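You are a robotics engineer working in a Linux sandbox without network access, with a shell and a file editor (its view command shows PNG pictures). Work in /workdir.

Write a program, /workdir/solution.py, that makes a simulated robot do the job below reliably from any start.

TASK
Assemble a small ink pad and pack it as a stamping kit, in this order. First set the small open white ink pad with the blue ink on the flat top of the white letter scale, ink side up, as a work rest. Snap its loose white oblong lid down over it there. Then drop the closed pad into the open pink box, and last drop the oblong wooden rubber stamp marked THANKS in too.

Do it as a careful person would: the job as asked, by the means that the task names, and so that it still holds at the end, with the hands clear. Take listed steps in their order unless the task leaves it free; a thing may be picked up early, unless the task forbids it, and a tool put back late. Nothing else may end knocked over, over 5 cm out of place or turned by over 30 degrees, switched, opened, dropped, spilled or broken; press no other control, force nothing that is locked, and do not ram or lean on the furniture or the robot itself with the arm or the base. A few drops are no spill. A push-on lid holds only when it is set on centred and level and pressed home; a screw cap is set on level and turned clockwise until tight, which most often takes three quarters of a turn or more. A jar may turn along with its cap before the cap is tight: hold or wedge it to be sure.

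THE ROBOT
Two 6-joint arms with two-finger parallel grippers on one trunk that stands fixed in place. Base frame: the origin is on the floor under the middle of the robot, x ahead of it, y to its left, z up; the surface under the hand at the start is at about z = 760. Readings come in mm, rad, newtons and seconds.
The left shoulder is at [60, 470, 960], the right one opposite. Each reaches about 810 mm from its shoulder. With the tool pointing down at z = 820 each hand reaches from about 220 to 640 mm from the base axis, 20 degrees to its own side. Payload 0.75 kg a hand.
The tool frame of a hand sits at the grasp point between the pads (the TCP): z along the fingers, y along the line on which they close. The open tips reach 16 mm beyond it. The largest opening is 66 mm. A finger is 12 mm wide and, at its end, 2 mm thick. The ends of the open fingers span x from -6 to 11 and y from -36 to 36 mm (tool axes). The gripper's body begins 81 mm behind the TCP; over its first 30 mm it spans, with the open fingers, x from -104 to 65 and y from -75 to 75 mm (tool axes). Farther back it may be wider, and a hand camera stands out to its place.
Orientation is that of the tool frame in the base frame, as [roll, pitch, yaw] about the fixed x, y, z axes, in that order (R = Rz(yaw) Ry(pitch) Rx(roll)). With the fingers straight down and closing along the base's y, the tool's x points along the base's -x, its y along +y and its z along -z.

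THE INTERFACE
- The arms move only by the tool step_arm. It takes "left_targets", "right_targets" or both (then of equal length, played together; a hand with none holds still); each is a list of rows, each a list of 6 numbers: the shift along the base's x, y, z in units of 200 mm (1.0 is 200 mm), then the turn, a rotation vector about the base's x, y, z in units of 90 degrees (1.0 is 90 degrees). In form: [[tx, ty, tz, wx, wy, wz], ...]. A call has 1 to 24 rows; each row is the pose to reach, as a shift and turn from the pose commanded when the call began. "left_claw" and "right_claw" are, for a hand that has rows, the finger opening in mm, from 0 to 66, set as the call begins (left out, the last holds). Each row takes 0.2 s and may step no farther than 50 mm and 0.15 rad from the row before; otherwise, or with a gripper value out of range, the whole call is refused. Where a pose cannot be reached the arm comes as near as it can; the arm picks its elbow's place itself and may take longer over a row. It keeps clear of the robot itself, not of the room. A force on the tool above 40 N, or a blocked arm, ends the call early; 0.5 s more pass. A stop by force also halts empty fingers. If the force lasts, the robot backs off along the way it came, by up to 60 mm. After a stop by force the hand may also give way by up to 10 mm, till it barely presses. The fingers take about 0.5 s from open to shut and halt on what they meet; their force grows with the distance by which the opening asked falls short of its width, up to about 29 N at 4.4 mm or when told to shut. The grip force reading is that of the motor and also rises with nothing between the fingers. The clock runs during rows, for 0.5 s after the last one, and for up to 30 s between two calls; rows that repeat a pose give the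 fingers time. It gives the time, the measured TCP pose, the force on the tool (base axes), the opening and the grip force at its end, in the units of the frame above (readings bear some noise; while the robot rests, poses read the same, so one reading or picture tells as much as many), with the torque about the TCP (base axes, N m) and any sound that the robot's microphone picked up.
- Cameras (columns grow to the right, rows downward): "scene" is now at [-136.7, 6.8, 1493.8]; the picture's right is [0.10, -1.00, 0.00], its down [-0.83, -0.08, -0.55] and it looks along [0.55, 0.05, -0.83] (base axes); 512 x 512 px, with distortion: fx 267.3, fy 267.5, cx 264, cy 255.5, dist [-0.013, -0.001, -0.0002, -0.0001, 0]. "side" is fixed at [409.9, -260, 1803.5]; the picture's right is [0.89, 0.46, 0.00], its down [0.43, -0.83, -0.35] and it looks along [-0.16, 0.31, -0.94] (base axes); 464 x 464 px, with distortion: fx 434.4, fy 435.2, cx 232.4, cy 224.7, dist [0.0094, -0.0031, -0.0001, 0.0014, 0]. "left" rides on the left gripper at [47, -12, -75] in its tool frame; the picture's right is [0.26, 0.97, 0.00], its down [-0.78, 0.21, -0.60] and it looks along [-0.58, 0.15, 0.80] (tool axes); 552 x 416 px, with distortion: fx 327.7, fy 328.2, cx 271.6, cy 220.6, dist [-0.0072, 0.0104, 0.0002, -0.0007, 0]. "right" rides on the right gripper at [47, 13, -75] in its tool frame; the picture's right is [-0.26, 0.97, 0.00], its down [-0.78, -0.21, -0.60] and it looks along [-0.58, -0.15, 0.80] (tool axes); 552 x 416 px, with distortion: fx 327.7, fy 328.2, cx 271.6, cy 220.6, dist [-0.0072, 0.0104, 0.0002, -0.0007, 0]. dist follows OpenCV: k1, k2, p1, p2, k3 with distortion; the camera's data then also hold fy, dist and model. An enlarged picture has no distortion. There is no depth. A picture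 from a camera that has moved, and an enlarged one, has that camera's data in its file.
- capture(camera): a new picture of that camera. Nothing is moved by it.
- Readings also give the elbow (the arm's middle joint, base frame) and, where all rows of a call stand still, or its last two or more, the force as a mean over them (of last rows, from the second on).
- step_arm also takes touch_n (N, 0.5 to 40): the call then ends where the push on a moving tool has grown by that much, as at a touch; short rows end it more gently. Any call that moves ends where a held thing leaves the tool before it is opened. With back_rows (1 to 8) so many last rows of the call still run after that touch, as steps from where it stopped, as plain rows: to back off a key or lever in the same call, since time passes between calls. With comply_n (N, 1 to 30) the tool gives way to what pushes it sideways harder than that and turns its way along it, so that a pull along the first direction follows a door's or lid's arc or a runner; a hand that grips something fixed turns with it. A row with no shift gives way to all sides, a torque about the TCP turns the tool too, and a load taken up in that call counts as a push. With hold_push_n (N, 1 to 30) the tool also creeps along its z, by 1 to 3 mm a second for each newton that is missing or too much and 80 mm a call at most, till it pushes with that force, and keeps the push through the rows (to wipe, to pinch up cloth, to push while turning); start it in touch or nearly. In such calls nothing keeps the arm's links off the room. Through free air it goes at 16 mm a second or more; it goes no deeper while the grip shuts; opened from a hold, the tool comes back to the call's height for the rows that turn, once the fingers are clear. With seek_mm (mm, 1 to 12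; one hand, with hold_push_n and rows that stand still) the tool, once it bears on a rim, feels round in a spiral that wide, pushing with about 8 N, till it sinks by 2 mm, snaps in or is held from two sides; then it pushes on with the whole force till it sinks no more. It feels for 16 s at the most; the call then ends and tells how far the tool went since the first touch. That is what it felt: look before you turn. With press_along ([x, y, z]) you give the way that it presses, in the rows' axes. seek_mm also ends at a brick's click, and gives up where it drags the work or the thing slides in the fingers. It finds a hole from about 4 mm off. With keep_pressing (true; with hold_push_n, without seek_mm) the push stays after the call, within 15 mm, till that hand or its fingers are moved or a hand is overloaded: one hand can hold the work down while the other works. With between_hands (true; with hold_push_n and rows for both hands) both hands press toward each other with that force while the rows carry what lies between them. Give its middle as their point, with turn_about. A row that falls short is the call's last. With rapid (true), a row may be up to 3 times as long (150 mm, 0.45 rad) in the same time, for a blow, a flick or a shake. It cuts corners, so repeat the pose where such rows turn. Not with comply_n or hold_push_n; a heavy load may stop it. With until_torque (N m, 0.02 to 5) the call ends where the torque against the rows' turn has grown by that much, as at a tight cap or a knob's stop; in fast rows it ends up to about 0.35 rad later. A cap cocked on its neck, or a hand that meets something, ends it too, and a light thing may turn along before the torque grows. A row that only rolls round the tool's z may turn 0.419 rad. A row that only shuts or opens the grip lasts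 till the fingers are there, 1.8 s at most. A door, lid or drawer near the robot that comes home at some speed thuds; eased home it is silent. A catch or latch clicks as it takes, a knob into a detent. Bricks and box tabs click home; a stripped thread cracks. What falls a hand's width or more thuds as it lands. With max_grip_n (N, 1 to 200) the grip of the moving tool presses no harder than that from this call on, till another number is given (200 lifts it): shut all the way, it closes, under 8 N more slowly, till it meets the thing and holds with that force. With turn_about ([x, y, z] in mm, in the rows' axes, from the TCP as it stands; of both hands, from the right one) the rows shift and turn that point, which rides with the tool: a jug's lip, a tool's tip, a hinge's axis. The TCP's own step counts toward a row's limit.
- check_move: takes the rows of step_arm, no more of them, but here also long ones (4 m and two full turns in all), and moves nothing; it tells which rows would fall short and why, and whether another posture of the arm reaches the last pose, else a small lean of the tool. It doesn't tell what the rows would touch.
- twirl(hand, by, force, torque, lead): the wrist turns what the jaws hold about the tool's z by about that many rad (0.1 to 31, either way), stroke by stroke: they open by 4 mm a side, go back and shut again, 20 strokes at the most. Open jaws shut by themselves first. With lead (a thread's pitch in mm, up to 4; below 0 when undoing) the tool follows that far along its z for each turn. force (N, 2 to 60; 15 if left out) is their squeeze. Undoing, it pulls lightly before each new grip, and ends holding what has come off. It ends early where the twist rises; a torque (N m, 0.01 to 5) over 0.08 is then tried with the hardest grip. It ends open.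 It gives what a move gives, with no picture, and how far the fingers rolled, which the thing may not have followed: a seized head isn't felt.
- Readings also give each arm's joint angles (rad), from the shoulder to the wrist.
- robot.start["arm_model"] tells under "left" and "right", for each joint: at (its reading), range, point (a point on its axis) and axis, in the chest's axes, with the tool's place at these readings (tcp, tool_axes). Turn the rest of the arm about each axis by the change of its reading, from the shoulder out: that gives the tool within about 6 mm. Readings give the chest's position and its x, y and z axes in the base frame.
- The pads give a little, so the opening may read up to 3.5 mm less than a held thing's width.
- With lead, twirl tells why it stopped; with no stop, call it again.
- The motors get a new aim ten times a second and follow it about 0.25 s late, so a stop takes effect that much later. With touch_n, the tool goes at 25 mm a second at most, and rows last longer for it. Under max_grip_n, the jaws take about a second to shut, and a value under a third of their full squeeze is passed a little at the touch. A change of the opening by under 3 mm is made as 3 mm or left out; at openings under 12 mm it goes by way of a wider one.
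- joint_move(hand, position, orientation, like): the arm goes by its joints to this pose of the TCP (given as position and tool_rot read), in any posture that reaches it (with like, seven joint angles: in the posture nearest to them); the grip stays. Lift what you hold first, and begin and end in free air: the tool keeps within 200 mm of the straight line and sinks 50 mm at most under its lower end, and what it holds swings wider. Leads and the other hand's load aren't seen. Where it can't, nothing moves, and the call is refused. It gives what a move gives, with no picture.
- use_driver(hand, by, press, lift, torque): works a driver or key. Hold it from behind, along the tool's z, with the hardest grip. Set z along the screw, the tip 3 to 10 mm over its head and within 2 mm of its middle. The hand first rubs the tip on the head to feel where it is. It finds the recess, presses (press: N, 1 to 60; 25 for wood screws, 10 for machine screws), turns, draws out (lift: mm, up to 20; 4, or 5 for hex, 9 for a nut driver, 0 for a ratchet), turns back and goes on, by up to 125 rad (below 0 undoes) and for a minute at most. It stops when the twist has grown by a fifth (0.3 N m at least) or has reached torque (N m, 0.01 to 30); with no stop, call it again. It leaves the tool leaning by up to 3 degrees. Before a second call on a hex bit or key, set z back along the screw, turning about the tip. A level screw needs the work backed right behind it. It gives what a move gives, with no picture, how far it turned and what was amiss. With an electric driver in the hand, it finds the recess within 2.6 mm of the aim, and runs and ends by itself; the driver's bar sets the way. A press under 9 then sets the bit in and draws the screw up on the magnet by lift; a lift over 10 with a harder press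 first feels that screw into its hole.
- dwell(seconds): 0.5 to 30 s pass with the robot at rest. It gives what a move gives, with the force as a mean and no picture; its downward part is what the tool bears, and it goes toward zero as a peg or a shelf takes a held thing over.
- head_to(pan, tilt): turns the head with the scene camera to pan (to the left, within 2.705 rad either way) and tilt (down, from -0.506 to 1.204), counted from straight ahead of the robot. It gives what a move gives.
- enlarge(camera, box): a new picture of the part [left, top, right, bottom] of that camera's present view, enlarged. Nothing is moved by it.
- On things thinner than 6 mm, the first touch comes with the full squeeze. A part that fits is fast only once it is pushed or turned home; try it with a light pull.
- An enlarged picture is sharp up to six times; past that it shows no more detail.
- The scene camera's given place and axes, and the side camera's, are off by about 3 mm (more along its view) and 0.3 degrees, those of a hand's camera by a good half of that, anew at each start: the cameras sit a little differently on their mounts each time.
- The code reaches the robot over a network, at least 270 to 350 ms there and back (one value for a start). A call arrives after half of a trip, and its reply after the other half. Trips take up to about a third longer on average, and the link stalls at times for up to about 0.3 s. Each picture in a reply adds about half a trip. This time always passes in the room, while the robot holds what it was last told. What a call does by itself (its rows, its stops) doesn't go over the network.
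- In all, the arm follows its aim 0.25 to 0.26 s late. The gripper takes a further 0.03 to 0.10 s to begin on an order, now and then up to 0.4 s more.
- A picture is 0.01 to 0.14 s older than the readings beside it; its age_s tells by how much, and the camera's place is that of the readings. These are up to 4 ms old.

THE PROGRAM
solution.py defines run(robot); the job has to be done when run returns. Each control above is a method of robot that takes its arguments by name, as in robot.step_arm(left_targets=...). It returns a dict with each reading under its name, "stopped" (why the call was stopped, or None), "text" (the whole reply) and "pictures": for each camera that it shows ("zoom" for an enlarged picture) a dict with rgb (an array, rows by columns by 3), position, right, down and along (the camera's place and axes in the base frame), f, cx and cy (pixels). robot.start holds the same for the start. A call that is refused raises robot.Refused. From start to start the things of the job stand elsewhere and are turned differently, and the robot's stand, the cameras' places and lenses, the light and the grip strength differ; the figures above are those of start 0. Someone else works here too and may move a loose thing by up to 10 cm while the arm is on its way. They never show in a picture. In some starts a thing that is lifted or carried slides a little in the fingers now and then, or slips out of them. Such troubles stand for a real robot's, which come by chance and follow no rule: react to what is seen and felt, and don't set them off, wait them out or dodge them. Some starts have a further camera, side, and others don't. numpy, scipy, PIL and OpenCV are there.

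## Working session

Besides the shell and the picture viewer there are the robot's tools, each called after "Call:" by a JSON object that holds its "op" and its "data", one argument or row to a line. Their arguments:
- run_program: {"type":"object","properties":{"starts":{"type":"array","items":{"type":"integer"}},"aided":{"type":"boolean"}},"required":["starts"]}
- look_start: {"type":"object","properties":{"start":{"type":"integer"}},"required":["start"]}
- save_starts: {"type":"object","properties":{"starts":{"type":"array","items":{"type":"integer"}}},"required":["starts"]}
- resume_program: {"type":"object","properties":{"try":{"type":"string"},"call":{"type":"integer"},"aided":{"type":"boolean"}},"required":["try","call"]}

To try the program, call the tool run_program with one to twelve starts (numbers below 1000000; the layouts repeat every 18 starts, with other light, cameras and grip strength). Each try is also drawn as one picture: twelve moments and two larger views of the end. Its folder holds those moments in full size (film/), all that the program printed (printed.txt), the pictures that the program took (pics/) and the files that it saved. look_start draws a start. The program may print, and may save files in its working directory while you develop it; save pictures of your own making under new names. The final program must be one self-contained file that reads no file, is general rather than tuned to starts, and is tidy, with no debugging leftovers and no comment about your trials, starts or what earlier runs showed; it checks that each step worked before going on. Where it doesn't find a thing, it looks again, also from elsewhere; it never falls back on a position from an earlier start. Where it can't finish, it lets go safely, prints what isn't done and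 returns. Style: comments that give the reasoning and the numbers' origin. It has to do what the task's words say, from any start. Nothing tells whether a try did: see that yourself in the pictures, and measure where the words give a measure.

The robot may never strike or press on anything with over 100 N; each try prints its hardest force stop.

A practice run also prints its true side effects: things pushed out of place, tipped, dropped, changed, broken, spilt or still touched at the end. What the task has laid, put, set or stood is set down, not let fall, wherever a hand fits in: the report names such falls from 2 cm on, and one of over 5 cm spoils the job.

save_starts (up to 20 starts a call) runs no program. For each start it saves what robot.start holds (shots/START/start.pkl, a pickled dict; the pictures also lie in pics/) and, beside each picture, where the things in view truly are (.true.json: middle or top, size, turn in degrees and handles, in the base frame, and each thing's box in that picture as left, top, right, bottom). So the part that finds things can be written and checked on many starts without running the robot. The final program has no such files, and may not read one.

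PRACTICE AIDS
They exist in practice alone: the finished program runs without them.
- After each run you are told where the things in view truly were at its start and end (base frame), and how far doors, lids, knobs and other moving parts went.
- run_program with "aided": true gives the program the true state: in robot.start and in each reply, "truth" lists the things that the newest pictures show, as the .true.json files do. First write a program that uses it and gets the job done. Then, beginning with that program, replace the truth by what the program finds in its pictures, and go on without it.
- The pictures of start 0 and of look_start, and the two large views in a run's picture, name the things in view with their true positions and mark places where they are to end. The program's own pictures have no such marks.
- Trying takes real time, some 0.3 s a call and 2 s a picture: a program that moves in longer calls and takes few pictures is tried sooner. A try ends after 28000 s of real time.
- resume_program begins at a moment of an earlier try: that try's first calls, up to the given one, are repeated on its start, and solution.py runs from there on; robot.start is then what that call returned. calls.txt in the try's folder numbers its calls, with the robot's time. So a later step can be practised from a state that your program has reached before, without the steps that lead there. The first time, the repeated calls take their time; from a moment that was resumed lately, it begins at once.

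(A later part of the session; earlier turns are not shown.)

Call:
{"op": "run_program", "data": {
  "starts": [18,3,5,12,14,6],
  "aided": true
}}

```text
start 18: the program ran to its end; ended at 251 s after 146 calls; force stops 0; side effects: none; picture: runs/018_start18/film.png
truly, at the start (base frame, mm): blue dye ink pad middle [345.0, 450.0, 767.0], turned -101.0 degrees; letter scale pan top [388.0, 170.0, 778.0], turned -90.0 degrees; gift box top [378.0, -95.0, 764.0], turned -136.0 degrees; wooden stamp middle [376.0, -282.0, 772.0], turned 102.0 degrees; gift box middle [378.0, -95.0, 808.0], turned -136.0 degrees; letter scale middle [370.0, 170.0, 769.0], turned -90.0 degrees; letter scale tare button middle [284.0, 115.0, 779.0], slid to -0.0 (shut 0.0, open 2.0); blue dye pad lid middle [460.0, 40.0, 766.0], turned -90.0 degrees; leaf folder flap middle [657.0, 239.0, 769.0], turned to -0.0 degrees (shut 0.0, open 178.0); pink dye pad lid middle [589.0, -207.0, 778.0], turned -66.0 degrees; leaf embossing folder middle [657.0, 239.0, 767.0], turned -59.0 degrees; pink dye ink pad middle [589.0, -207.0, 773.0], turned -66.0 degrees; orange card flap middle [635.0, -75.0, 768.0], turned to -0.0 degrees (shut 0.0, open 178.0)
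truly, at the end (base frame, mm): blue dye ink pad middle [368.0, -79.0, 771.0], turned 134.0 degrees; letter scale pan top [388.0, 170.0, 778.0], turned -90.0 degrees; gift box top [378.0, -95.0, 764.0], turned -136.0 degrees; wooden stamp middle [396.0, -118.0, 776.0], turned 43.0 degrees; letter scale middle [370.0, 170.0, 769.0], turned -90.0 degrees; yellow blending tool middle [560.0, -355.0, 796.0], turned -90.0 degrees; clear top plate middle [382.0, 672.0, 761.0], turned -92.0 degrees; letter scale tare button middle [284.0, 115.0, 779.0], slid to -0.0 (shut 0.0, open 2.0); gift box middle [378.0, -95.0, 808.0], turned -136.0 degrees; peach card blank front middle [610.0, 465.0, 764.0], turned to 2.4 degrees (shut 0.0, open 178.0); peach card blank middle [610.0, 465.0, 760.0], turned -92.0 degrees; pink blending tool middle [630.0, -355.0, 796.0], turned -90.0 degrees; blue dye pad lid middle [368.0, -79.0, 776.0], turned 134.0 degrees
truly, parts that move: letter scale tare button slides from 0 (shut) to 2 (open) mm: -0 at the start, -0 to -0 on the way, -0 at the end; leaf folder flap turns from 0 (shut) to 178 (open) degrees: -0 at the start, -0 to -0 on the way, -0 at the end; orange card flap turns from 0 (shut) to 178 (open) degrees: -0 at the start, -0 to -0 on the way, -0 at the end; peach card blank front turns from 0 (shut) to 178 (open) degrees: 2.4 at the start, 2.4 to 2.4 on the way, 2.4 at the end; top paper chest drawer slides from 0 (shut) to 495 (open) mm: 0 at the start, 0 to 0 on the way, 0 at the end; second paper chest drawer slides from 0 (shut) to 495 (open) mm: 0 at the start, 0 to 0 on the way, 0 at the end; flower folder flap turns from 0 (shut) to 178 (open) degrees: -0 at the start, -0 to -0 on the way, -0 at the end; dragonfly greeting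 card front turns from 0 (shut) to 178 (open) degrees: -0 at the start, -0 to -0 on the way, -0 at the end
146 Done.

start 3: the program ran to its end; ended at 342 s after 266 calls; force stops 1, the hardest at 41 N; side effects: none; picture: runs/018_start3/film.png
truly, at the start (base frame, mm): blue dye ink pad middle [352.0, 318.0, 767.0], turned 19.0 degrees; letter scale pan top [438.0, 170.0, 778.0], turned -90.0 degrees; gift box top [446.0, -120.0, 764.0], turned 85.0 degrees; wooden stamp middle [377.0, -333.0, 772.0], turned -110.0 degrees; gift box middle [446.0, -120.0, 808.0], turned 85.0 degrees; letter scale tare button middle [334.0, 115.0, 779.0], slid to -0.0 (shut 0.0, open 2.0); letter scale middle [420.0, 170.0, 769.0], turned -90.0 degrees; blue dye pad lid middle [510.0, 40.0, 766.0], turned -90.0 degrees
truly, at the end (base frame, mm): blue dye ink pad middle [435.0, 165.0, 785.0], turned 51.0 degrees; letter scale pan top [438.0, 170.0, 778.0], turned -90.0 degrees; gift box top [446.0, -120.0, 764.0], turned 85.0 degrees; wooden stamp middle [377.0, -333.0, 772.0], turned -110.0 degrees; blue dye pad lid middle [434.0, 169.0, 790.0], turned -129.0 degrees; clear top plate middle [432.0, 672.0, 761.0], turned -92.0 degrees; letter scale middle [420.0, 170.0, 769.0], turned -90.0 degrees; yellow blending tool middle [610.0, -355.0, 796.0], turned -90.0 degrees; letter scale tare button middle [334.0, 115.0, 779.0], slid to -0.0 (shut 0.0, open 2.0); gift box middle [446.0, -120.0, 808.0], turned 85.0 degrees
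truly, parts that move: letter scale tare button slides from 0 (shut) to 2 (open) mm: -0 at the start, -0 to -0 on the way, -0 at the end; peach card blank front turns from 0 (shut) to 178 (open) degrees: 2.4 at the start, 2.4 to 2.4 on the way, 2.4 at the end; leaf folder flap turns from 0 (shut) to 178 (open) degrees: -0 at the start, -0 to -0 on the way, -0 at the end; flower folder flap turns from 0 (shut) to 178 (open) degrees: -0 at the start, -0 to -0 on the way, -0 at the end; dragonfly greeting card front turns from 0 (shut) to 178 (open) degrees: -0 at the start, -0 to -0 on the way, -0 at the end; orange card flap turns from 0 (shut) to 178 (open) degrees: -0 at the start, -0 to -0 on the way, -0 at the end
71 Setback: row 1 steps farther than a row can; nothing moved
73 Setback: the left hand stopped: stopped in row 1 (left hand): the force on the tool passed its limit at 41 N (the readings are from after the stop); the commanded pose is now the measured one
108 Setback: the right hand cannot get at the ink pad
125 Setback: the right hand cannot get at the ink pad
142 Setback: the right hand cannot get at the ink pad
159 Setback: the right hand cannot get at the ink pad
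176 Setback: the right hand cannot get at the ink pad
193 Setback: the right hand cannot get at the ink pad
210 Setback: the right hand cannot get at the ink pad
227 Setback: the right hand cannot get at the ink pad
244 Setback: the right hand cannot get at the ink pad
261 Setback: the right hand cannot get at the ink pad
265 Not done: set the ink pad on the scale; snap the lid on; drop the closed pad into the box; drop the stamp into the box

start 5: the program ran to its end; ended at 368 s after 258 calls; force stops 0; side effects: none; picture: runs/018_start5/film.png
truly, at the start (base frame, mm): blue dye ink pad middle [378.0, 326.0, 767.0], turned 90.0 degrees; letter scale pan top [388.0, 170.0, 778.0], turned -90.0 degrees; gift box top [353.0, -64.0, 764.0], turned 175.0 degrees; wooden stamp middle [254.0, -243.0, 772.0], turned -172.0 degrees; gift box middle [353.0, -64.0, 808.0], turned 175.0 degrees; letter scale middle [370.0, 170.0, 769.0], turned -90.0 degrees; letter scale tare button middle [284.0, 115.0, 779.0], slid to -0.0 (shut 0.0, open 2.0); blue dye pad lid middle [460.0, 40.0, 766.0], turned -90.0 degrees; pink dye pad lid middle [589.0, -207.0, 778.0], turned -66.0 degrees; pink dye ink pad middle [589.0, -207.0, 773.0], turned -66.0 degrees; coral dye pad lid middle [606.0, -244.0, 778.0], turned -66.0 degrees; coral dye ink pad middle [606.0, -244.0, 773.0], turned -66.0 degrees; yellow blending tool middle [560.0, -355.0, 796.0], turned -90.0 degrees; leaf folder flap middle [657.0, 239.0, 769.0], turned to -0.0 degrees (shut 0.0, open 178.0); leaf embossing folder middle [657.0, 239.0, 767.0], turned -59.0 degrees; orange card flap middle [635.0, -75.0, 768.0], turned to -0.0 degrees (shut 0.0, open 178.0)
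truly, at the end (base frame, mm): blue dye ink pad middle [391.0, 171.0, 785.0], turned 48.0 degrees; letter scale pan top [388.0, 170.0, 778.0], turned -90.0 degrees; gift box top [353.0, -64.0, 764.0], turned 175.0 degrees; wooden stamp middle [264.0, -304.0, 772.0], turned -175.0 degrees; letter scale middle [370.0, 170.0, 769.0], turned -90.0 degrees; yellow blending tool middle [560.0, -355.0, 796.0], turned -90.0 degrees; clear top plate middle [382.0, 672.0, 761.0], turned -92.0 degrees; letter scale tare button middle [284.0, 115.0, 779.0], slid to -0.0 (shut 0.0, open 2.0); peach card blank front middle [610.0, 465.0, 764.0], turned to 2.4 degrees (shut 0.0, open 178.0); peach card blank middle [610.0, 465.0, 760.0], turned -92.0 degrees; pink blending tool middle [630.0, -355.0, 796.0], turned -90.0 degrees; gift box middle [353.0, -64.0, 808.0], turned 175.0 degrees; cream card panel middle [595.0, -585.0, 760.0], turned -87.0 degrees
truly, parts that move: letter scale tare button slides from 0 (shut) to 2 (open) mm: -0 at the start, -0 to -0 on the way, -0 at the end; leaf folder flap turns from 0 (shut) to 178 (open) degrees: -0 at the start, -0 to -0 on the way, -0 at the end; orange card flap turns from 0 (shut) to 178 (open) degrees: -0 at the start, -0 to -0 on the way, -0 at the end; flower folder flap turns from 0 (shut) to 178 (open) degrees: -0 at the start, -0 to -0 on the way, -0 at the end; peach card blank front turns from 0 (shut) to 178 (open) degrees: 2.4 at the start, 2.4 to 2.4 on the way, 2.4 at the end; dragonfly greeting card front turns from 0 (shut) to 178 (open) degrees: -0 at the start, -0 to -0 on the way, -0 at the end; punch lever turns from 0 (shut) to 15 (open) degrees: -0 at the start, -0 to -0 on the way, -0 at the end
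47 Setback: a finger landed on something beside the lid
49 Setback: row 1 steps farther than a row can; nothing moved
51 Setback: row 1 steps farther than a row can; nothing moved
53 Setback: row 1 steps farther than a row can; nothing moved
143 Setback: the right hand stopped: stopped in row 10 (right hand): the held thing left the tool; the commanded pose is now the measured one
161 Setback: the left hand cannot get at the stamp
176 Setback: the left hand cannot get at the stamp
191 Setback: the left hand cannot get at the stamp
206 Setback: the left hand cannot get at the stamp
221 Setback: the left hand cannot get at the stamp
236 Setback: the left hand cannot get at the stamp
251 Setback: the left hand cannot get at the stamp
255 Not done: drop the stamp into the box

start 12: the program ran to its end; ended at 499 s after 202 calls; force stops 0; side effects: none; picture: runs/018_start12/film.png
truly, at the start (base frame, mm): blue dye ink pad middle [356.0, 300.0, 767.0], turned 64.0 degrees; letter scale pan top [388.0, 120.0, 778.0], turned -90.0 degrees; gift box top [414.0, -174.0, 764.0], turned -156.0 degrees; wooden stamp middle [359.0, -415.0, 772.0], turned 163.0 degrees; gift box middle [414.0, -174.0, 808.0], turned -156.0 degrees; letter scale middle [370.0, 120.0, 769.0], turned -90.0 degrees; letter scale tare button middle [284.0, 65.0, 779.0], slid to -0.0 (shut 0.0, open 2.0); blue dye pad lid middle [460.0, -10.0, 766.0], turned -90.0 degrees; pink dye pad lid middle [589.0, -257.0, 778.0], turned -66.0 degrees; pink dye ink pad middle [589.0, -257.0, 773.0], turned -66.0 degrees; coral dye pad lid middle [606.0, -294.0, 778.0], turned -66.0 degrees; orange card flap middle [635.0, -125.0, 768.0], turned to -0.0 degrees (shut 0.0,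 open 178.0); coral dye ink pad middle [606.0, -294.0, 773.0], turned -66.0 degrees; leaf folder flap middle [657.0, 189.0, 769.0], turned to -0.0 degrees (shut 0.0, open 178.0); leaf embossing folder middle [657.0, 189.0, 767.0], turned -59.0 degrees; yellow blending tool middle [560.0, -405.0, 796.0], turned -90.0 degrees
truly, at the end (base frame, mm): blue dye ink pad middle [388.0, 120.0, 785.0], turned 46.0 degrees; letter scale pan top [388.0, 120.0, 778.0], turned -90.0 degrees; gift box top [414.0, -174.0, 764.0], turned -156.0 degrees; wooden stamp middle [359.0, -415.0, 772.0], turned 163.0 degrees; blue dye pad lid middle [391.0, 58.0, 784.0], turned -136.0 degrees; letter scale middle [370.0, 120.0, 769.0], turned -90.0 degrees; letter scale tare button middle [284.0, 65.0, 779.0], slid to -0.0 (shut 0.0, open 2.0); gift box middle [414.0, -174.0, 808.0], turned -156.0 degrees; leaf folder flap middle [657.0, 189.0, 769.0], turned to -0.0 degrees (shut 0.0, open 178.0); leaf embossing folder middle [657.0, 189.0, 767.0], turned -59.0 degrees; flower folder flap middle [689.0, 154.0, 774.0], turned to -0.0 degrees (shut 0.0, open 178.0); dragonfly greeting card front middle [696.0, -1.0, 771.0], turned to -0.0 degrees (shut 0.0, open 178.0); dragonfly greeting card middle [696.0, -1.0, 769.0], turned -85.0 degrees; orange card flap middle [635.0, -125.0, 768.0], turned to -0.0 degrees (shut 0.0, open 178.0); glass craft mat middle [695.0, -53.0, 763.0], turned -90.0 degrees; leaf folder sleeve middle [684.0, 205.0, 768.0], turned -59.0 degrees
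truly, parts that move: letter scale tare button slides from 0 (shut) to 2 (open) mm: -0 at the start, -0 to -0 on the way, -0 at the end; orange card flap turns from 0 (shut) to 178 (open) degrees: -0 at the start, -0 to -0 on the way, -0 at the end; leaf folder flap turns from 0 (shut) to 178 (open) degrees: -0 at the start, -0 to -0 on the way, -0 at the end; peach card blank front turns from 0 (shut) to 178 (open) degrees: 2.4 at the start, 2.4 to 2.4 on the way, 2.4 at the end; flower folder flap turns from 0 (shut) to 178 (open) degrees: -0 at the start, -0 to -0 on the way, -0 at the end; dragonfly greeting card front turns from 0 (shut) to 178 (open) degrees: -0 at the start, -0 to -0 on the way, -0 at the end
46 Setback: the lid is not where it was
65 Setback: the left hand cannot get at the lid
162 Setback: row 1 steps farther than a row can; nothing moved
170 Setback: row 1 steps farther than a row can; nothing moved
172 Setback: row 1 steps farther than a row can; nothing moved
174 Setback: row 1 steps farther than a row can; nothing moved
176 Setback: row 1 steps farther than a row can; nothing moved
178 Setback: row 1 steps farther than a row can; nothing moved
180 Setback: row 1 steps farther than a row can; nothing moved
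182 Setback: row 1 steps farther than a row can; nothing moved
184 Setback: row 1 steps farther than a row can; nothing moved
186 Setback: row 1 steps farther than a row can; nothing moved
188 Setback: row 1 steps farther than a row can; nothing moved
190 Setback: row 1 steps farther than a row can; nothing moved
190 Not done: snap the lid on; drop the closed pad into the box; drop the stamp into the box

start 14: the program ran to its end; ended at 122 s after 97 calls; force stops 0; side effects: none; picture: runs/018_start14/film.png
truly, at the start (base frame, mm): blue dye ink pad middle [462.0, 321.0, 767.0], turned 15.0 degrees; letter scale pan top [438.0, 170.0, 778.0], turned -90.0 degrees; gift box top [347.0, -18.0, 764.0], turned -15.0 degrees; wooden stamp middle [489.0, -312.0, 772.0], turned 43.0 degrees; gift box middle [347.0, -18.0, 808.0], turned -15.0 degrees; letter scale tare button middle [334.0, 115.0, 779.0], slid to -0.0 (shut 0.0, open 2.0); letter scale middle [420.0, 170.0, 769.0], turned -90.0 degrees; blue dye pad lid middle [510.0, 40.0, 766.0], turned -90.0 degrees
truly, at the end (base frame, mm): blue dye ink pad middle [440.0, 167.0, 785.0], turned 52.0 degrees; letter scale pan top [438.0, 170.0, 778.0], turned -90.0 degrees; gift box top [347.0, -18.0, 764.0], turned -15.0 degrees; wooden stamp middle [489.0, -312.0, 772.0], turned 43.0 degrees; blue dye pad lid middle [511.0, 39.0, 766.0], turned -90.0 degrees; letter scale middle [420.0, 170.0, 769.0], turned -90.0 degrees; gift box middle [347.0, -18.0, 808.0], turned -15.0 degrees; orange card flap middle [685.0, -75.0, 768.0], turned to -0.0 degrees (shut 0.0, open 178.0); letter scale tare button middle [334.0, 115.0, 779.0], slid to -0.0 (shut 0.0, open 2.0); dragonfly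 greeting card front middle [746.0, 49.0, 771.0], turned to -0.0 degrees (shut 0.0, open 178.0); dragonfly greeting card middle [746.0, 49.0, 769.0], turned -85.0 degrees; glass craft mat middle [745.0, -3.0, 763.0], turned -90.0 degrees; orange greeting card middle [727.0, -88.0, 767.0], turned -111.0 degrees; leaf folder flap middle [707.0, 239.0, 769.0], turned to -0.0 degrees (shut 0.0, open 178.0); leaf embossing folder middle [707.0, 239.0, 767.0], turned -59.0 degrees; flower folder flap middle [739.0, 204.0, 774.0], turned to -0.0 degrees (shut 0.0, open 178.0)
truly, parts that move: letter scale tare button slides from 0 (shut) to 2 (open) mm: -0 at the start, -0 to -0 on the way, -0 at the end; peach card blank front turns from 0 (shut) to 178 (open) degrees: 2.4 at the start, 2.4 to 2.4 on the way, 2.4 at the end; leaf folder flap turns from 0 (shut) to 178 (open) degrees: -0 at the start, -0 to -0 on the way, -0 at the end; flower folder flap turns from 0 (shut) to 178 (open) degrees: -0 at the start, -0 to -0 on the way, -0 at the end; dragonfly greeting card front turns from 0 (shut) to 178 (open) degrees: -0 at the start, -0 to -0 on the way, -0 at the end; orange card flap turns from 0 (shut) to 178 (open) degrees: -0 at the start, -0 to -0 on the way, -0 at the end
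50 Setback: row 1 steps farther than a row can; nothing moved
59 Setback: row 1 steps farther than a row can; nothing moved
61 Setback: row 1 steps farther than a row can; nothing moved
63 Setback: row 1 steps farther than a row can; nothing moved
65 Setback: row 1 steps farther than a row can; nothing moved
67 Setback: row 1 steps farther than a row can; nothing moved
69 Setback: row 1 steps farther than a row can; nothing moved
71 Setback: row 1 steps farther than a row can; nothing moved
73 Setback: row 1 steps farther than a row can; nothing moved
75 Setback: row 1 steps farther than a row can; nothing moved
77 Setback: row 1 steps farther than a row can; nothing moved
79 Setback: row 1 steps farther than a row can; nothing moved
81 Setback: row 1 steps farther than a row can; nothing moved
83 Setback: row 1 steps farther than a row can; nothing moved
83 Not done: snap the lid on; drop the closed pad into the box; drop the stamp into the box

start 6: the program ran to its end; ended at 175 s after 125 calls; force stops 0; side effects: none; picture: runs/018_start6/film.png
truly, at the start (base frame, mm): blue dye ink pad middle [413.0, 441.0, 767.0], turned -110.0 degrees; letter scale pan top [388.0, 170.0, 778.0], turned -90.0 degrees; gift box top [328.0, -99.0, 764.0], turned 82.0 degrees; wooden stamp middle [346.0, -316.0, 772.0], turned -121.0 degrees; gift box middle [328.0, -99.0, 808.0], turned 82.0 degrees; letter scale tare button middle [284.0, 115.0, 779.0], slid to -0.0 (shut 0.0, open 2.0); letter scale middle [370.0, 170.0, 769.0], turned -90.0 degrees; blue dye pad lid middle [460.0, 40.0, 766.0], turned -90.0 degrees; pink dye pad lid middle [589.0, -207.0, 778.0], turned -66.0 degrees; pink dye ink pad middle [589.0, -207.0, 773.0], turned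 -66.0 degrees; orange card flap middle [635.0, -75.0, 768.0], turned to -0.0 degrees (shut 0.0, open 178.0); coral dye pad lid middle [606.0, -244.0, 778.0], turned -66.0 degrees; coral dye ink pad middle [606.0, -244.0, 773.0], turned -66.0 degrees; yellow blending tool middle [560.0, -355.0, 796.0], turned -90.0 degrees; orange greeting card middle [677.0, -88.0, 767.0], turned -111.0 degrees; leaf folder flap middle [657.0, 239.0, 769.0], turned to -0.0 degrees (shut 0.0, open 178.0)
truly, at the end (base frame, mm): blue dye ink pad middle [390.0, 176.0, 785.0], turned -133.0 degrees; letter scale pan top [388.0, 170.0, 778.0], turned -90.0 degrees; gift box top [328.0, -99.0, 764.0], turned 82.0 degrees; wooden stamp middle [346.0, -316.0, 772.0], turned -121.0 degrees; blue dye pad lid middle [390.0, 176.0, 790.0], turned -133.0 degrees; letter scale middle [370.0, 170.0, 769.0], turned -90.0 degrees; letter scale tare button middle [284.0, 115.0, 779.0], slid to -0.0 (shut 0.0, open 2.0); leaf folder flap middle [657.0, 239.0, 769.0], turned to -0.0 degrees (shut 0.0, open 178.0); leaf embossing folder middle [657.0, 239.0, 767.0], turned -59.0 degrees; gift box middle [328.0, -99.0, 808.0], turned 82.0 degrees; flower folder flap middle [689.0, 204.0, 774.0], turned to -0.0 degrees (shut 0.0, open 178.0); flower embossing folder middle [689.0, 204.0, 772.0], turned -68.0 degrees; leaf folder sleeve middle [684.0, 255.0, 768.0], turned -59.0 degrees; dragonfly greeting card front middle [696.0, 49.0, 771.0], turned to -0.0 degrees (shut 0.0, open 178.0); dragonfly greeting card middle [696.0, 49.0, 769.0], turned -85.0 degrees; orange card flap middle [635.0, -75.0, 768.0], turned to -0.0 degrees (shut 0.0, open 178.0)
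truly, parts that move: letter scale tare button slides from 0 (shut) to 2 (open) mm: -0 at the start, -0 to -0 on the way, -0 at the end; orange card flap turns from 0 (shut) to 178 (open) degrees: -0 at the start, -0 to -0 on the way, -0 at the end; leaf folder flap turns from 0 (shut) to 178 (open) degrees: -0 at the start, -0 to -0 on the way, -0 at the end; peach card blank front turns from 0 (shut) to 178 (open) degrees: 2.4 at the start, 2.4 to 2.4 on the way, 2.4 at the end; top paper chest drawer slides from 0 (shut) to 495 (open) mm: 0 at the start, 0 to 0 on the way, 0 at the end; flower folder flap turns from 0 (shut) to 178 (open) degrees: -0 at the start, -0 to -0 on the way, -0 at the end; second paper chest drawer slides from 0 (shut) to 495 (open) mm: 0 at the start, 0 to 0 on the way, 0 at the end; dragonfly greeting card front turns from 0 (shut) to 178 (open) degrees: -0 at the start, -0 to -0 on the way, -0 at the end
86 Setback: row 1 steps farther than a row can; nothing moved
88 Setback: the hand cannot get to the place
90 Setback: row 1 steps farther than a row can; nothing moved
92 Setback: row 1 steps farther than a row can; nothing moved
94 Setback: row 1 steps farther than a row can; nothing moved
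96 Setback: row 1 steps farther than a row can; nothing moved
98 Setback: row 1 steps farther than a row can; nothing moved
100 Setback: row 1 steps farther than a row can; nothing moved
102 Setback: row 1 steps farther than a row can; nothing moved
104 Setback: row 1 steps farther than a row can; nothing moved
106 Setback: row 1 steps farther than a row can; nothing moved
108 Setback: row 1 steps farther than a row can; nothing moved
110 Setback: row 1 steps farther than a row can; nothing moved
112 Setback: row 1 steps farther than a row can; nothing moved
112 Not done: snap the lid on; drop the closed pad into the box; drop the stamp into the box
```

```bash
cd /workdir; for s in 18 3 5 12 14 6; do tail -1 runs/018_start$s/log.txt; done; for s in 14 6; do echo == $s; grep -m1 -B14 "PRINT Setback" runs/018_start$s/log.txt | cut -c1-200; done
```

```text
[146 251s] CPU 18 WALL 424
[265 341s] CPU 24 WALL 599
[255 368s] CPU 30 WALL 623
[190 498s] CPU 21 WALL 800
[83 121s] CPU 8 WALL 183
[112 174s] CPU 11 WALL 306
== 14
[37 48s]   fingers 54.0 53.9 0.2
[38 50s]   move l 1 [428.9 177.7 846.2] [-0.5  1.4 -1.9][0.3 0.2 0.1] F [ 15. -12.  -6.] s476
[39 50s]  look ink pad True 1 [436.3 172.3 778. ] y-38.1 t0.0 err [-6.2 -0.2 -1.7][-0.3 -1.7  1.2] sh [1.0, 1.0] TRUE [440.0, 167.0] z778.0 y52.0 t0
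[39 50s] SNAP_LID
[39 50s] TAKE left lid
[40 52s]   fingers 54.0 53.9 0.1
[42 60s]   move l 2 [472.9  49.1 852.9] [-1.6 -1.3  0.2][-0.1  0.3  0.3] F [ 3. -3.  5.] s531
[43 60s]  look lid True 1 [504.6  44.1 760. ] y0.1 t0.0 err [-5.8 -2.5 -2. ][-0.4 -1.2  0.5] sh [1.0, 1.0] TRUE [510.0, 40.0] z760.0 y-90.0 t0
[44 62s]   move l 1 [504.6  46.3 826.6] [-0.3 -1.1  0.3][-0.3  0.1 -0.4] F [-18.  18.   2.] s551
[45 62s]  look lid True 1 [504.2  43.4 760. ] y0.1 t0.0 err [-5.8 -2.5 -0.9][-0.3 -1.2  0.5] sh [1.0, 1.0] TRUE [510.0, 40.0] z760.0 y-90.0 t0
[46 64s]   move l 1 [511.6  45.4 794.3] [ 0.4 -0.   1.6][-0.2 -0.1  0.1] F [-14.  16.   3.] s554
[48 67s]   lower 2 (4, 0) [-0.8 -1.   1. ][-0.   0.   0.1] F [-19.  20.   4.]
[49 69s]   fingers 0 37.7 29.9
[50 69s]  glance ink pad True [435.3 171.  778. ] y-38.2 t0.0 TRUE [440.0, 167.0] z778.0 y52.0 t0
[50 69s] PRINT Setback: row 1 steps farther than a row can; nothing moved
== 6
[71 111s]   move l 4 [392.4 177.9 819.7] [ 0.4  0.  -0.2][ 0.2  0.  -0.1] F [-10.   8.   3.] s356
[72 112s]   lower 1 (5, 1) [ 2.3 -1.6  8.3][-0.3 -0.7  0. ] F [ 2. -4.  8.]
[73 115s]   move l 1 [360.4 131.1 837.5] [0.6 0.2 0.2][-0.1 -0.5 -0.1] F [ 1.  3. -9.] s370
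[74 115s]  grip lid [ 0.1 -0.  -0.1][0.  0.7 0.1] [ 8.9 -0.1 22.5] sh [1.0, 1.0] [362.6 129.9 813.6] y-42.3 t0.4 TRUE [362.0, 130.0] z813.0 y-132.0 t0
[75 115s]  look ink pad True 1 [393.3 177.7 778. ] y-42.1 t0.0 err [-2.7 14.7 -6.2][0.6 3.9 0.5] sh [0.95, 0.95] TRUE [392.0, 178.0] z778.0 y-132.0 t0
[75 115s] SEAT_LID left
[76 120s]   move l 1 [393.  180.7 827.7] [ 1.6 -1.6  1.9][ 0.1 -0.  -0.2] F [10. -9. -4.] s354
[77 120s]  grip lid [-0.   0.   0.1][-0.  0.  0.] [ 8.8 -0.1 22.6] sh [1.0, 1.0] [396.3 177.5 805.4] y-42.3 t0.2 TRUE [394.0, 173.0] z804.0 y-133.0 t1
[81 126s]   move l 4 [393.  180.8 819.8] [ 0.5  0.  -0.7][ 0.2 -0.2 -0.5] F [ 8. -7. -8.] s353
[83 128s]   lower 2 (5, 1) [ 1.1 -1.5  2.8][-0.  -0.1  0.1] F [-9. 10.  5.]
[84 130s]   press [-0.9 -0.7 -0.8][-0.1  0.3  0.1] F [-4.  4.  9.]
[85 131s]   press [-1.4  0.6 -1.4][ 0.6  0.2 -0.1] F [ 1.  0. 15.]
[86 133s]    ! heard: snap
[86 133s]   press [-1.9  1.6 -1.3][ 0.4  0.8 -0. ] F [ 5. -4. 20.]
[86 133s] PRINT Setback: row 1 steps farther than a row can; nothing moved
```

```bash
cd /workdir && wc -l src/*.py && cat src/a_geometry.py && cat src/c_arm.py
```

```text
   77 src/a_geometry.py
  342 src/b_vision.py
  215 src/c_arm.py
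  188 src/d_bench.py
  302 src/e_job.py
 1124 total
import itertools

import cv2
import numpy as np
from scipy.ndimage import gaussian_filter1d, map_coordinates
from scipy.spatial.transform import Rotation

# ---------------------------------------------------------------------------
# Poses are 4 x 4 matrices in mm. A thing's frame has its origin in the middle
# of its underside, x along its length and z up.
# ---------------------------------------------------------------------------

TABLE_Z = 760.0                      # from the robot's description
DEG = np.pi / 180


def frame(shift=(0, 0, 0), turn=(0, 0, 0)):
    """The pose with this shift and this rotation vector or matrix."""
    pose = np.eye(4)
    turn = np.asarray(turn, float)
    pose[:3, :3] = turn if turn.ndim == 2 else cv2.Rodrigues(turn)[0]
    pose[:3, 3] = shift
    return pose


def lying(x, y, z, yaw):
    return frame((x, y, z), (0, 0, yaw))


def inverse(pose):
    return frame(-pose[:3, :3].T @ pose[:3, 3], pose[:3, :3].T)


def apply(pose, points):
    return np.asarray(points, float) @ pose[:3, :3].T + pose[:3, 3]


def shifted(pose, by):
    """The pose moved along the base axes."""
    return frame(by) @ pose


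def difference(a, b):
    """Shift and rotation vector, in base axes, that take pose b to pose a."""
    return np.r_[a[:3, 3] - b[:3, 3], Rotation.from_matrix(a[:3, :3] @ b[:3, :3].T).as_rotvec()]


def nudged(pose, step):
    """The counterpart of difference: nudged(b, difference(a, b)) is a."""
    return frame(pose[:3, 3] + step[:3], frame(turn=step[3:])[:3, :3] @ pose[:3, :3])


def yaw_of(pose):
    return np.arctan2(pose[1, 0], pose[0, 0])


def tilt_of(pose):
    return np.arccos(np.clip(pose[2, 2], -1, 1))


def levelled(pose):
    return lying(*pose[:3, 3], yaw_of(pose))


def apart(a, b):
    """Distance of two poses as seen from above."""
    return np.hypot(*(a[:2, 3] - b[:2, 3]))


def outline(length, width, z, radius=0.0, middle=(0, 0)):
    """Points round a level rectangle with rounded corners, counter-clockwise."""
    points = []
    for quarter, (sx, sy) in enumerate([(1, 1), (-1, 1), (-1, -1), (1, -1)]):
        for angle in (quarter + np.linspace(0, 1, 4 if radius else 1)) * np.pi / 2:
            points.append((middle[0] + sx * (length / 2 - radius) + radius * np.cos(angle),
                           middle[1] + sy * (width / 2 - radius) + radius * np.sin(angle), z))
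    return np.array(points)


# ---------------------------------------------------------------------------
# Moving: the joints are soft and stick, and their readings are off. Each arm
# learns how far it trails its orders and, from its camera, where it truly is.
# ---------------------------------------------------------------------------

# The tool with its fingers down, in a frame between the very tips.
DOWN = frame(turn=(0, np.pi, 0)) @ frame((-3.5, 0, -16))


class Setback(Exception):
    """A step did not work; the robot clears its hands, looks again and retries."""


def photograph(robot, camera, view=None, points=None):
    """A new picture, enlarged round the points if given; view is a whole one with the camera's present pose."""
    if points is None:
        return Picture(robot.capture(camera=camera)["pictures"][camera])
    pixels = view.project(points)
    low, high = pixels.min(axis=0), pixels.max(axis=0)
    half = view.size / 2 * np.clip(np.max((high - low) / view.size), 1 / 6, 1)       # sharp up to six times
    middle = np.clip((low + high) / 2, half, view.size - half)
    box = [int(round(edge)) for edge in np.r_[middle - half, middle + half]]
    return Picture(robot.enlarge(camera=camera, box=box)["pictures"]["zoom"])


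class Arm:
    JOINTS = [0, 1, 3, 4, 5, 6]      # the third of the seven readings is a dummy
    ROW_MM, ROW_RAD = 25.0, 0.08     # half a row's limit: leaves room for taking up the friction
    STIFFNESS = np.array([43, 265, 227, 10, 37, 10.4])       # N m per rad, from torque readings against lag

    def __init__(self, robot, side):
        self.robot, self.side = robot, side
        self.sign = 1 if side == "left" else -1
        model = robot.start["arm_model"][side]
        chest = frame(robot.start["chest position"], np.transpose(robot.start["chest axes"]))
        self.model_joints = np.array(model["at"])[self.JOINTS]
        self.model_tool = chest @ frame(model["tcp"], Rotation.from_matrix(np.transpose(model["tool_axes"])).as_matrix())
        self.limits = np.array(model["range"])[self.JOINTS].T
        self.pivots = apply(chest, np.array(model["point"])[self.JOINTS])
        self.axes = np.array(model["axis"])[self.JOINTS] @ chest[:3, :3].T
        self.axes /= np.linalg.norm(self.axes, axis=1)[:, None]
        self.shoulder = self.pivots[1]
        self.error = np.zeros((2, 3))            # true tool pose less the one read, in axes that turn with the waist
        self.trail = np.zeros((2, 6))            # learnt part of the lag, for joints going down and up
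        self.way = np.ones(6, int)               # 1 where a joint last went up, else 0
        self.note(robot.start)
        self.order = self.joints                 # the joint angles last ordered
        self.view = Picture(robot.start["pictures"][side])
        self.mount = inverse(self.read) @ self.view.pose
        self.mount_checked = False
        self.held, self.grip = None, None        # the thing in the hand, and its pose in the tool's frame

    def note(self, reply):
        def value(name):
            return np.array(reply[f"{self.side}_{name}"], float)

        self.reply = reply
        self.read = frame(value("position"), Rotation.from_euler("xyz", value("tool_rot")).as_matrix())
        self.joints = self.solve(self.read, value("joint angles")[self.JOINTS])      # finer than their readings
        self.opening = float(value("gripper_width"))

    def bearing(self, pose):
        """The direction from the shoulder to a pose."""
        return np.arctan2(*(pose[:2, 3] - self.shoulder[:2])[::-1])

    def error_at(self, pose):
        return apply(lying(0, 0, 0, self.bearing(pose)), self.error).ravel()

    @property
    def pose(self):
        return nudged(self.read, self.error_at(self.read))

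    def calibrate(self, pose):
        """Take this as the tool's true pose, unless it is farther off than arm and head camera ever are."""
        error = apply(lying(0, 0, 0, -self.bearing(self.read)), difference(pose, self.read).reshape(2, 3))
        likely = np.all(np.abs(error) < [(20, 20, 13), (8 * DEG, 8 * DEG, 9 * DEG)])
        if likely:
            self.error = error
        return likely

    def forward(self, joints):
        """The tool's pose as it would be read at these joint angles, and its Jacobian."""
        moved, axes, pivots = np.eye(4), [], []
        for axis, pivot, angle in zip(self.axes, self.pivots, joints - self.model_joints):
            axes.append(moved[:3, :3] @ axis)
            pivots.append(apply(moved, pivot))
            turn = cv2.Rodrigues(axis * angle)[0]
            moved = moved @ frame(pivot - turn @ pivot, turn)
        pose = moved @ self.model_tool
        return pose, np.c_[np.cross(axes, pose[:3, 3] - pivots), axes].T

    def solve(self, read, joints):
        """The joint angles near the given ones at which this pose is read, or None."""
        weights = np.repeat([1, 200], 3)         # the hand is 200 mm long
        for _ in range(40):
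            pose, jacobian = self.forward(joints)
            miss = weights * difference(read, pose)
            if np.abs(miss).max() < 0.01:
                return joints
            slopes = weights[:, None] * jacobian
            step = np.linalg.solve(slopes.T @ slopes + np.eye(6), slopes.T @ miss)
            joints = joints + step * min(1, 0.4 / np.abs(step).max())
        return None

    def posture(self, pose):
        """Joint angles for a true pose, elbow up and fingers down; None if out of range."""
        read = nudged(pose, -self.error_at(pose))
        joints = np.array([-self.bearing(read), 0.5, 1.5, 0, 1.15, 0])
        for _ in range(2):                       # the last joint's angle is found apart: it may be half a turn away
            rest = self.forward(joints)[0][:3, :3].T @ read[:3, :3]
            joints[5] -= np.arctan2(rest[1, 0], rest[0, 0])
        joints = self.solve(read, joints)
        if joints is None:
            return None
        joints[5] = (joints[5] + np.pi) % (2 * np.pi) - np.pi
        return joints if np.all((joints > self.limits[0] + 0.04) & (joints < self.limits[1] - 0.04)) else None

    def stretch(self, pose):
        """Distance from the shoulder to the wrist, which lies 200 mm behind the TCP."""
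        return np.linalg.norm(apply(pose, (0, 0, -200)) - self.shoulder)

    def path(self, *poses):
        """Joint angles along straight lines; the tool turns as the joints would, so none passes its limit."""
        path = [self.joints]
        for pose in poses:
            start, end = path[-1], self.posture(pose)
            if end is None:
                raise Setback(f"the {self.side} hand cannot reach {pose[:3, 3].round()}")
            here, there = (self.forward(joints)[0][:3, 3] for joints in (start, end))
            count = int(max(np.linalg.norm(there - here) / self.ROW_MM, np.abs(end - start).sum() / 1.3 / self.ROW_RAD)) + 1
            for part in np.arange(1, count + 1) / count:
                between = start + part * (end - start)
                exact = self.solve(frame(here + part * (there - here), self.forward(between)[0][:3, :3]), between)
                path.append(between if exact is None else exact)
        return path

    def lag(self, joints):
        """Reading less order: the shoulder and elbow sag, and every joint trails by its friction (rad)."""
        reach = np.hypot(*(self.forward(joints)[0][:2, 3] - self.shoulder[:2]))
        sag = np.array([0, 0.052 * reach, 4, 0, 2, 0]) / 1000
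        friction = np.array([2.5, 6 + 0.025 * reach, 5, 2.5, 2.2, 6]) / 1000
        return sag + friction * (1 - 2 * self.way) + self.trail[self.way, np.arange(6)]

    def send(self, orders, **options):
        """Order these joint angles, one after the other, as rows of step_arm."""
        while orders:
            start = self.forward(self.order)[0]
            rows = [difference(self.forward(order)[0], start) / np.repeat([200, np.pi / 2], 3) for order in orders[:24]]
            self.note(self.robot.step_arm(**{f"{self.side}_targets": [row.tolist() for row in rows]}, **options))
            self.order, orders = orders[len(rows) - 1], orders[len(rows):]
            if self.reply["stopped"]:
                self.order = self.joints - self.lag(self.joints)
                raise Setback(f"the {self.side} hand stopped: {self.reply['stopped']}")

    def follow(self, path):
        """Order each joint ahead of the path by as much as it will lag."""
        orders = []
        for last, joints in zip(path, path[1:]):
            self.way = np.where(np.abs(joints - last) > 0.001, joints > last, self.way).astype(int)
            orders.append(joints - self.lag(joints))
        self.send(orders + orders[-1:])

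    def move(self, goal, within=3.0, via=()):
        """Go to a true pose in free air, then correct until the tool is within so many mm of it."""
        for _ in range(4):
            path, via = self.path(*via, goal), ()
            self.follow(path)
            self.trail[self.way, np.arange(6)] += np.clip(0.8 * (self.joints - path[-1]), -0.01, 0.01)
            self.trail = np.clip(self.trail, -0.02, 0.02)
            if np.linalg.norm(difference(goal, self.pose)[:3]) < within:
                return

    def lower(self, goal, heights):
        """Come down through these heights over a pose until something holds the tool up; returns its height."""
        for height in heights:
            self.follow(self.path(shifted(goal, (0, 0, height))))
            reached = self.pose[2, 3] - goal[2, 3]
            if reached > height + 3:
                break
        return reached

    def press(self, newtons):
        """Push down so much harder. Ordering each joint as far as it gives keeps the tool from tilting."""
        torques = self.forward(self.joints)[1][:3].T @ (0, 0, -newtons / 1000)
        self.send([self.order + torques / self.STIFFNESS] * 3)

    def jump(self, goal):
        """Go by joint_move, in free air. Unlike step_arm it orders a known pose."""
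        order = self.posture(goal)
        pose = self.forward(order)[0]
        self.note(self.robot.joint_move(hand=self.side, position=pose[:3, 3].tolist(), like=np.insert(order, 2, 0).tolist(),
                                        orientation=Rotation.from_matrix(pose[:3, :3]).as_euler("xyz").tolist()))
        self.order = order

    def fingers(self, opening):
        self.send([self.order] * 3, **{f"{self.side}_claw": float(opening)})

    def holding(self):
        """Whether the opening fits the thing in the hand; it may read 3.5 mm under its width."""
        return self.held is not None and -4.5 < self.opening - self.held.size[1] < 2.5

    def picture(self, points=None):
        self.view.pose = self.pose @ self.mount
        picture = photograph(self.robot, self.side, self.view, points)
        picture.pose = self.view.pose
        return picture

    def check_mount(self):
        """The camera sits some mm off its given place; the fingertips in its picture tell by how much."""
        if not self.mount_checked:
            fits = Fingers(self.opening).find(self.picture(), None, np.repeat([5, 0.003], 3), [self.pose])
            if fits:
                self.mount, self.mount_checked = inverse(fits[0]) @ self.pose @ self.mount, True
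```

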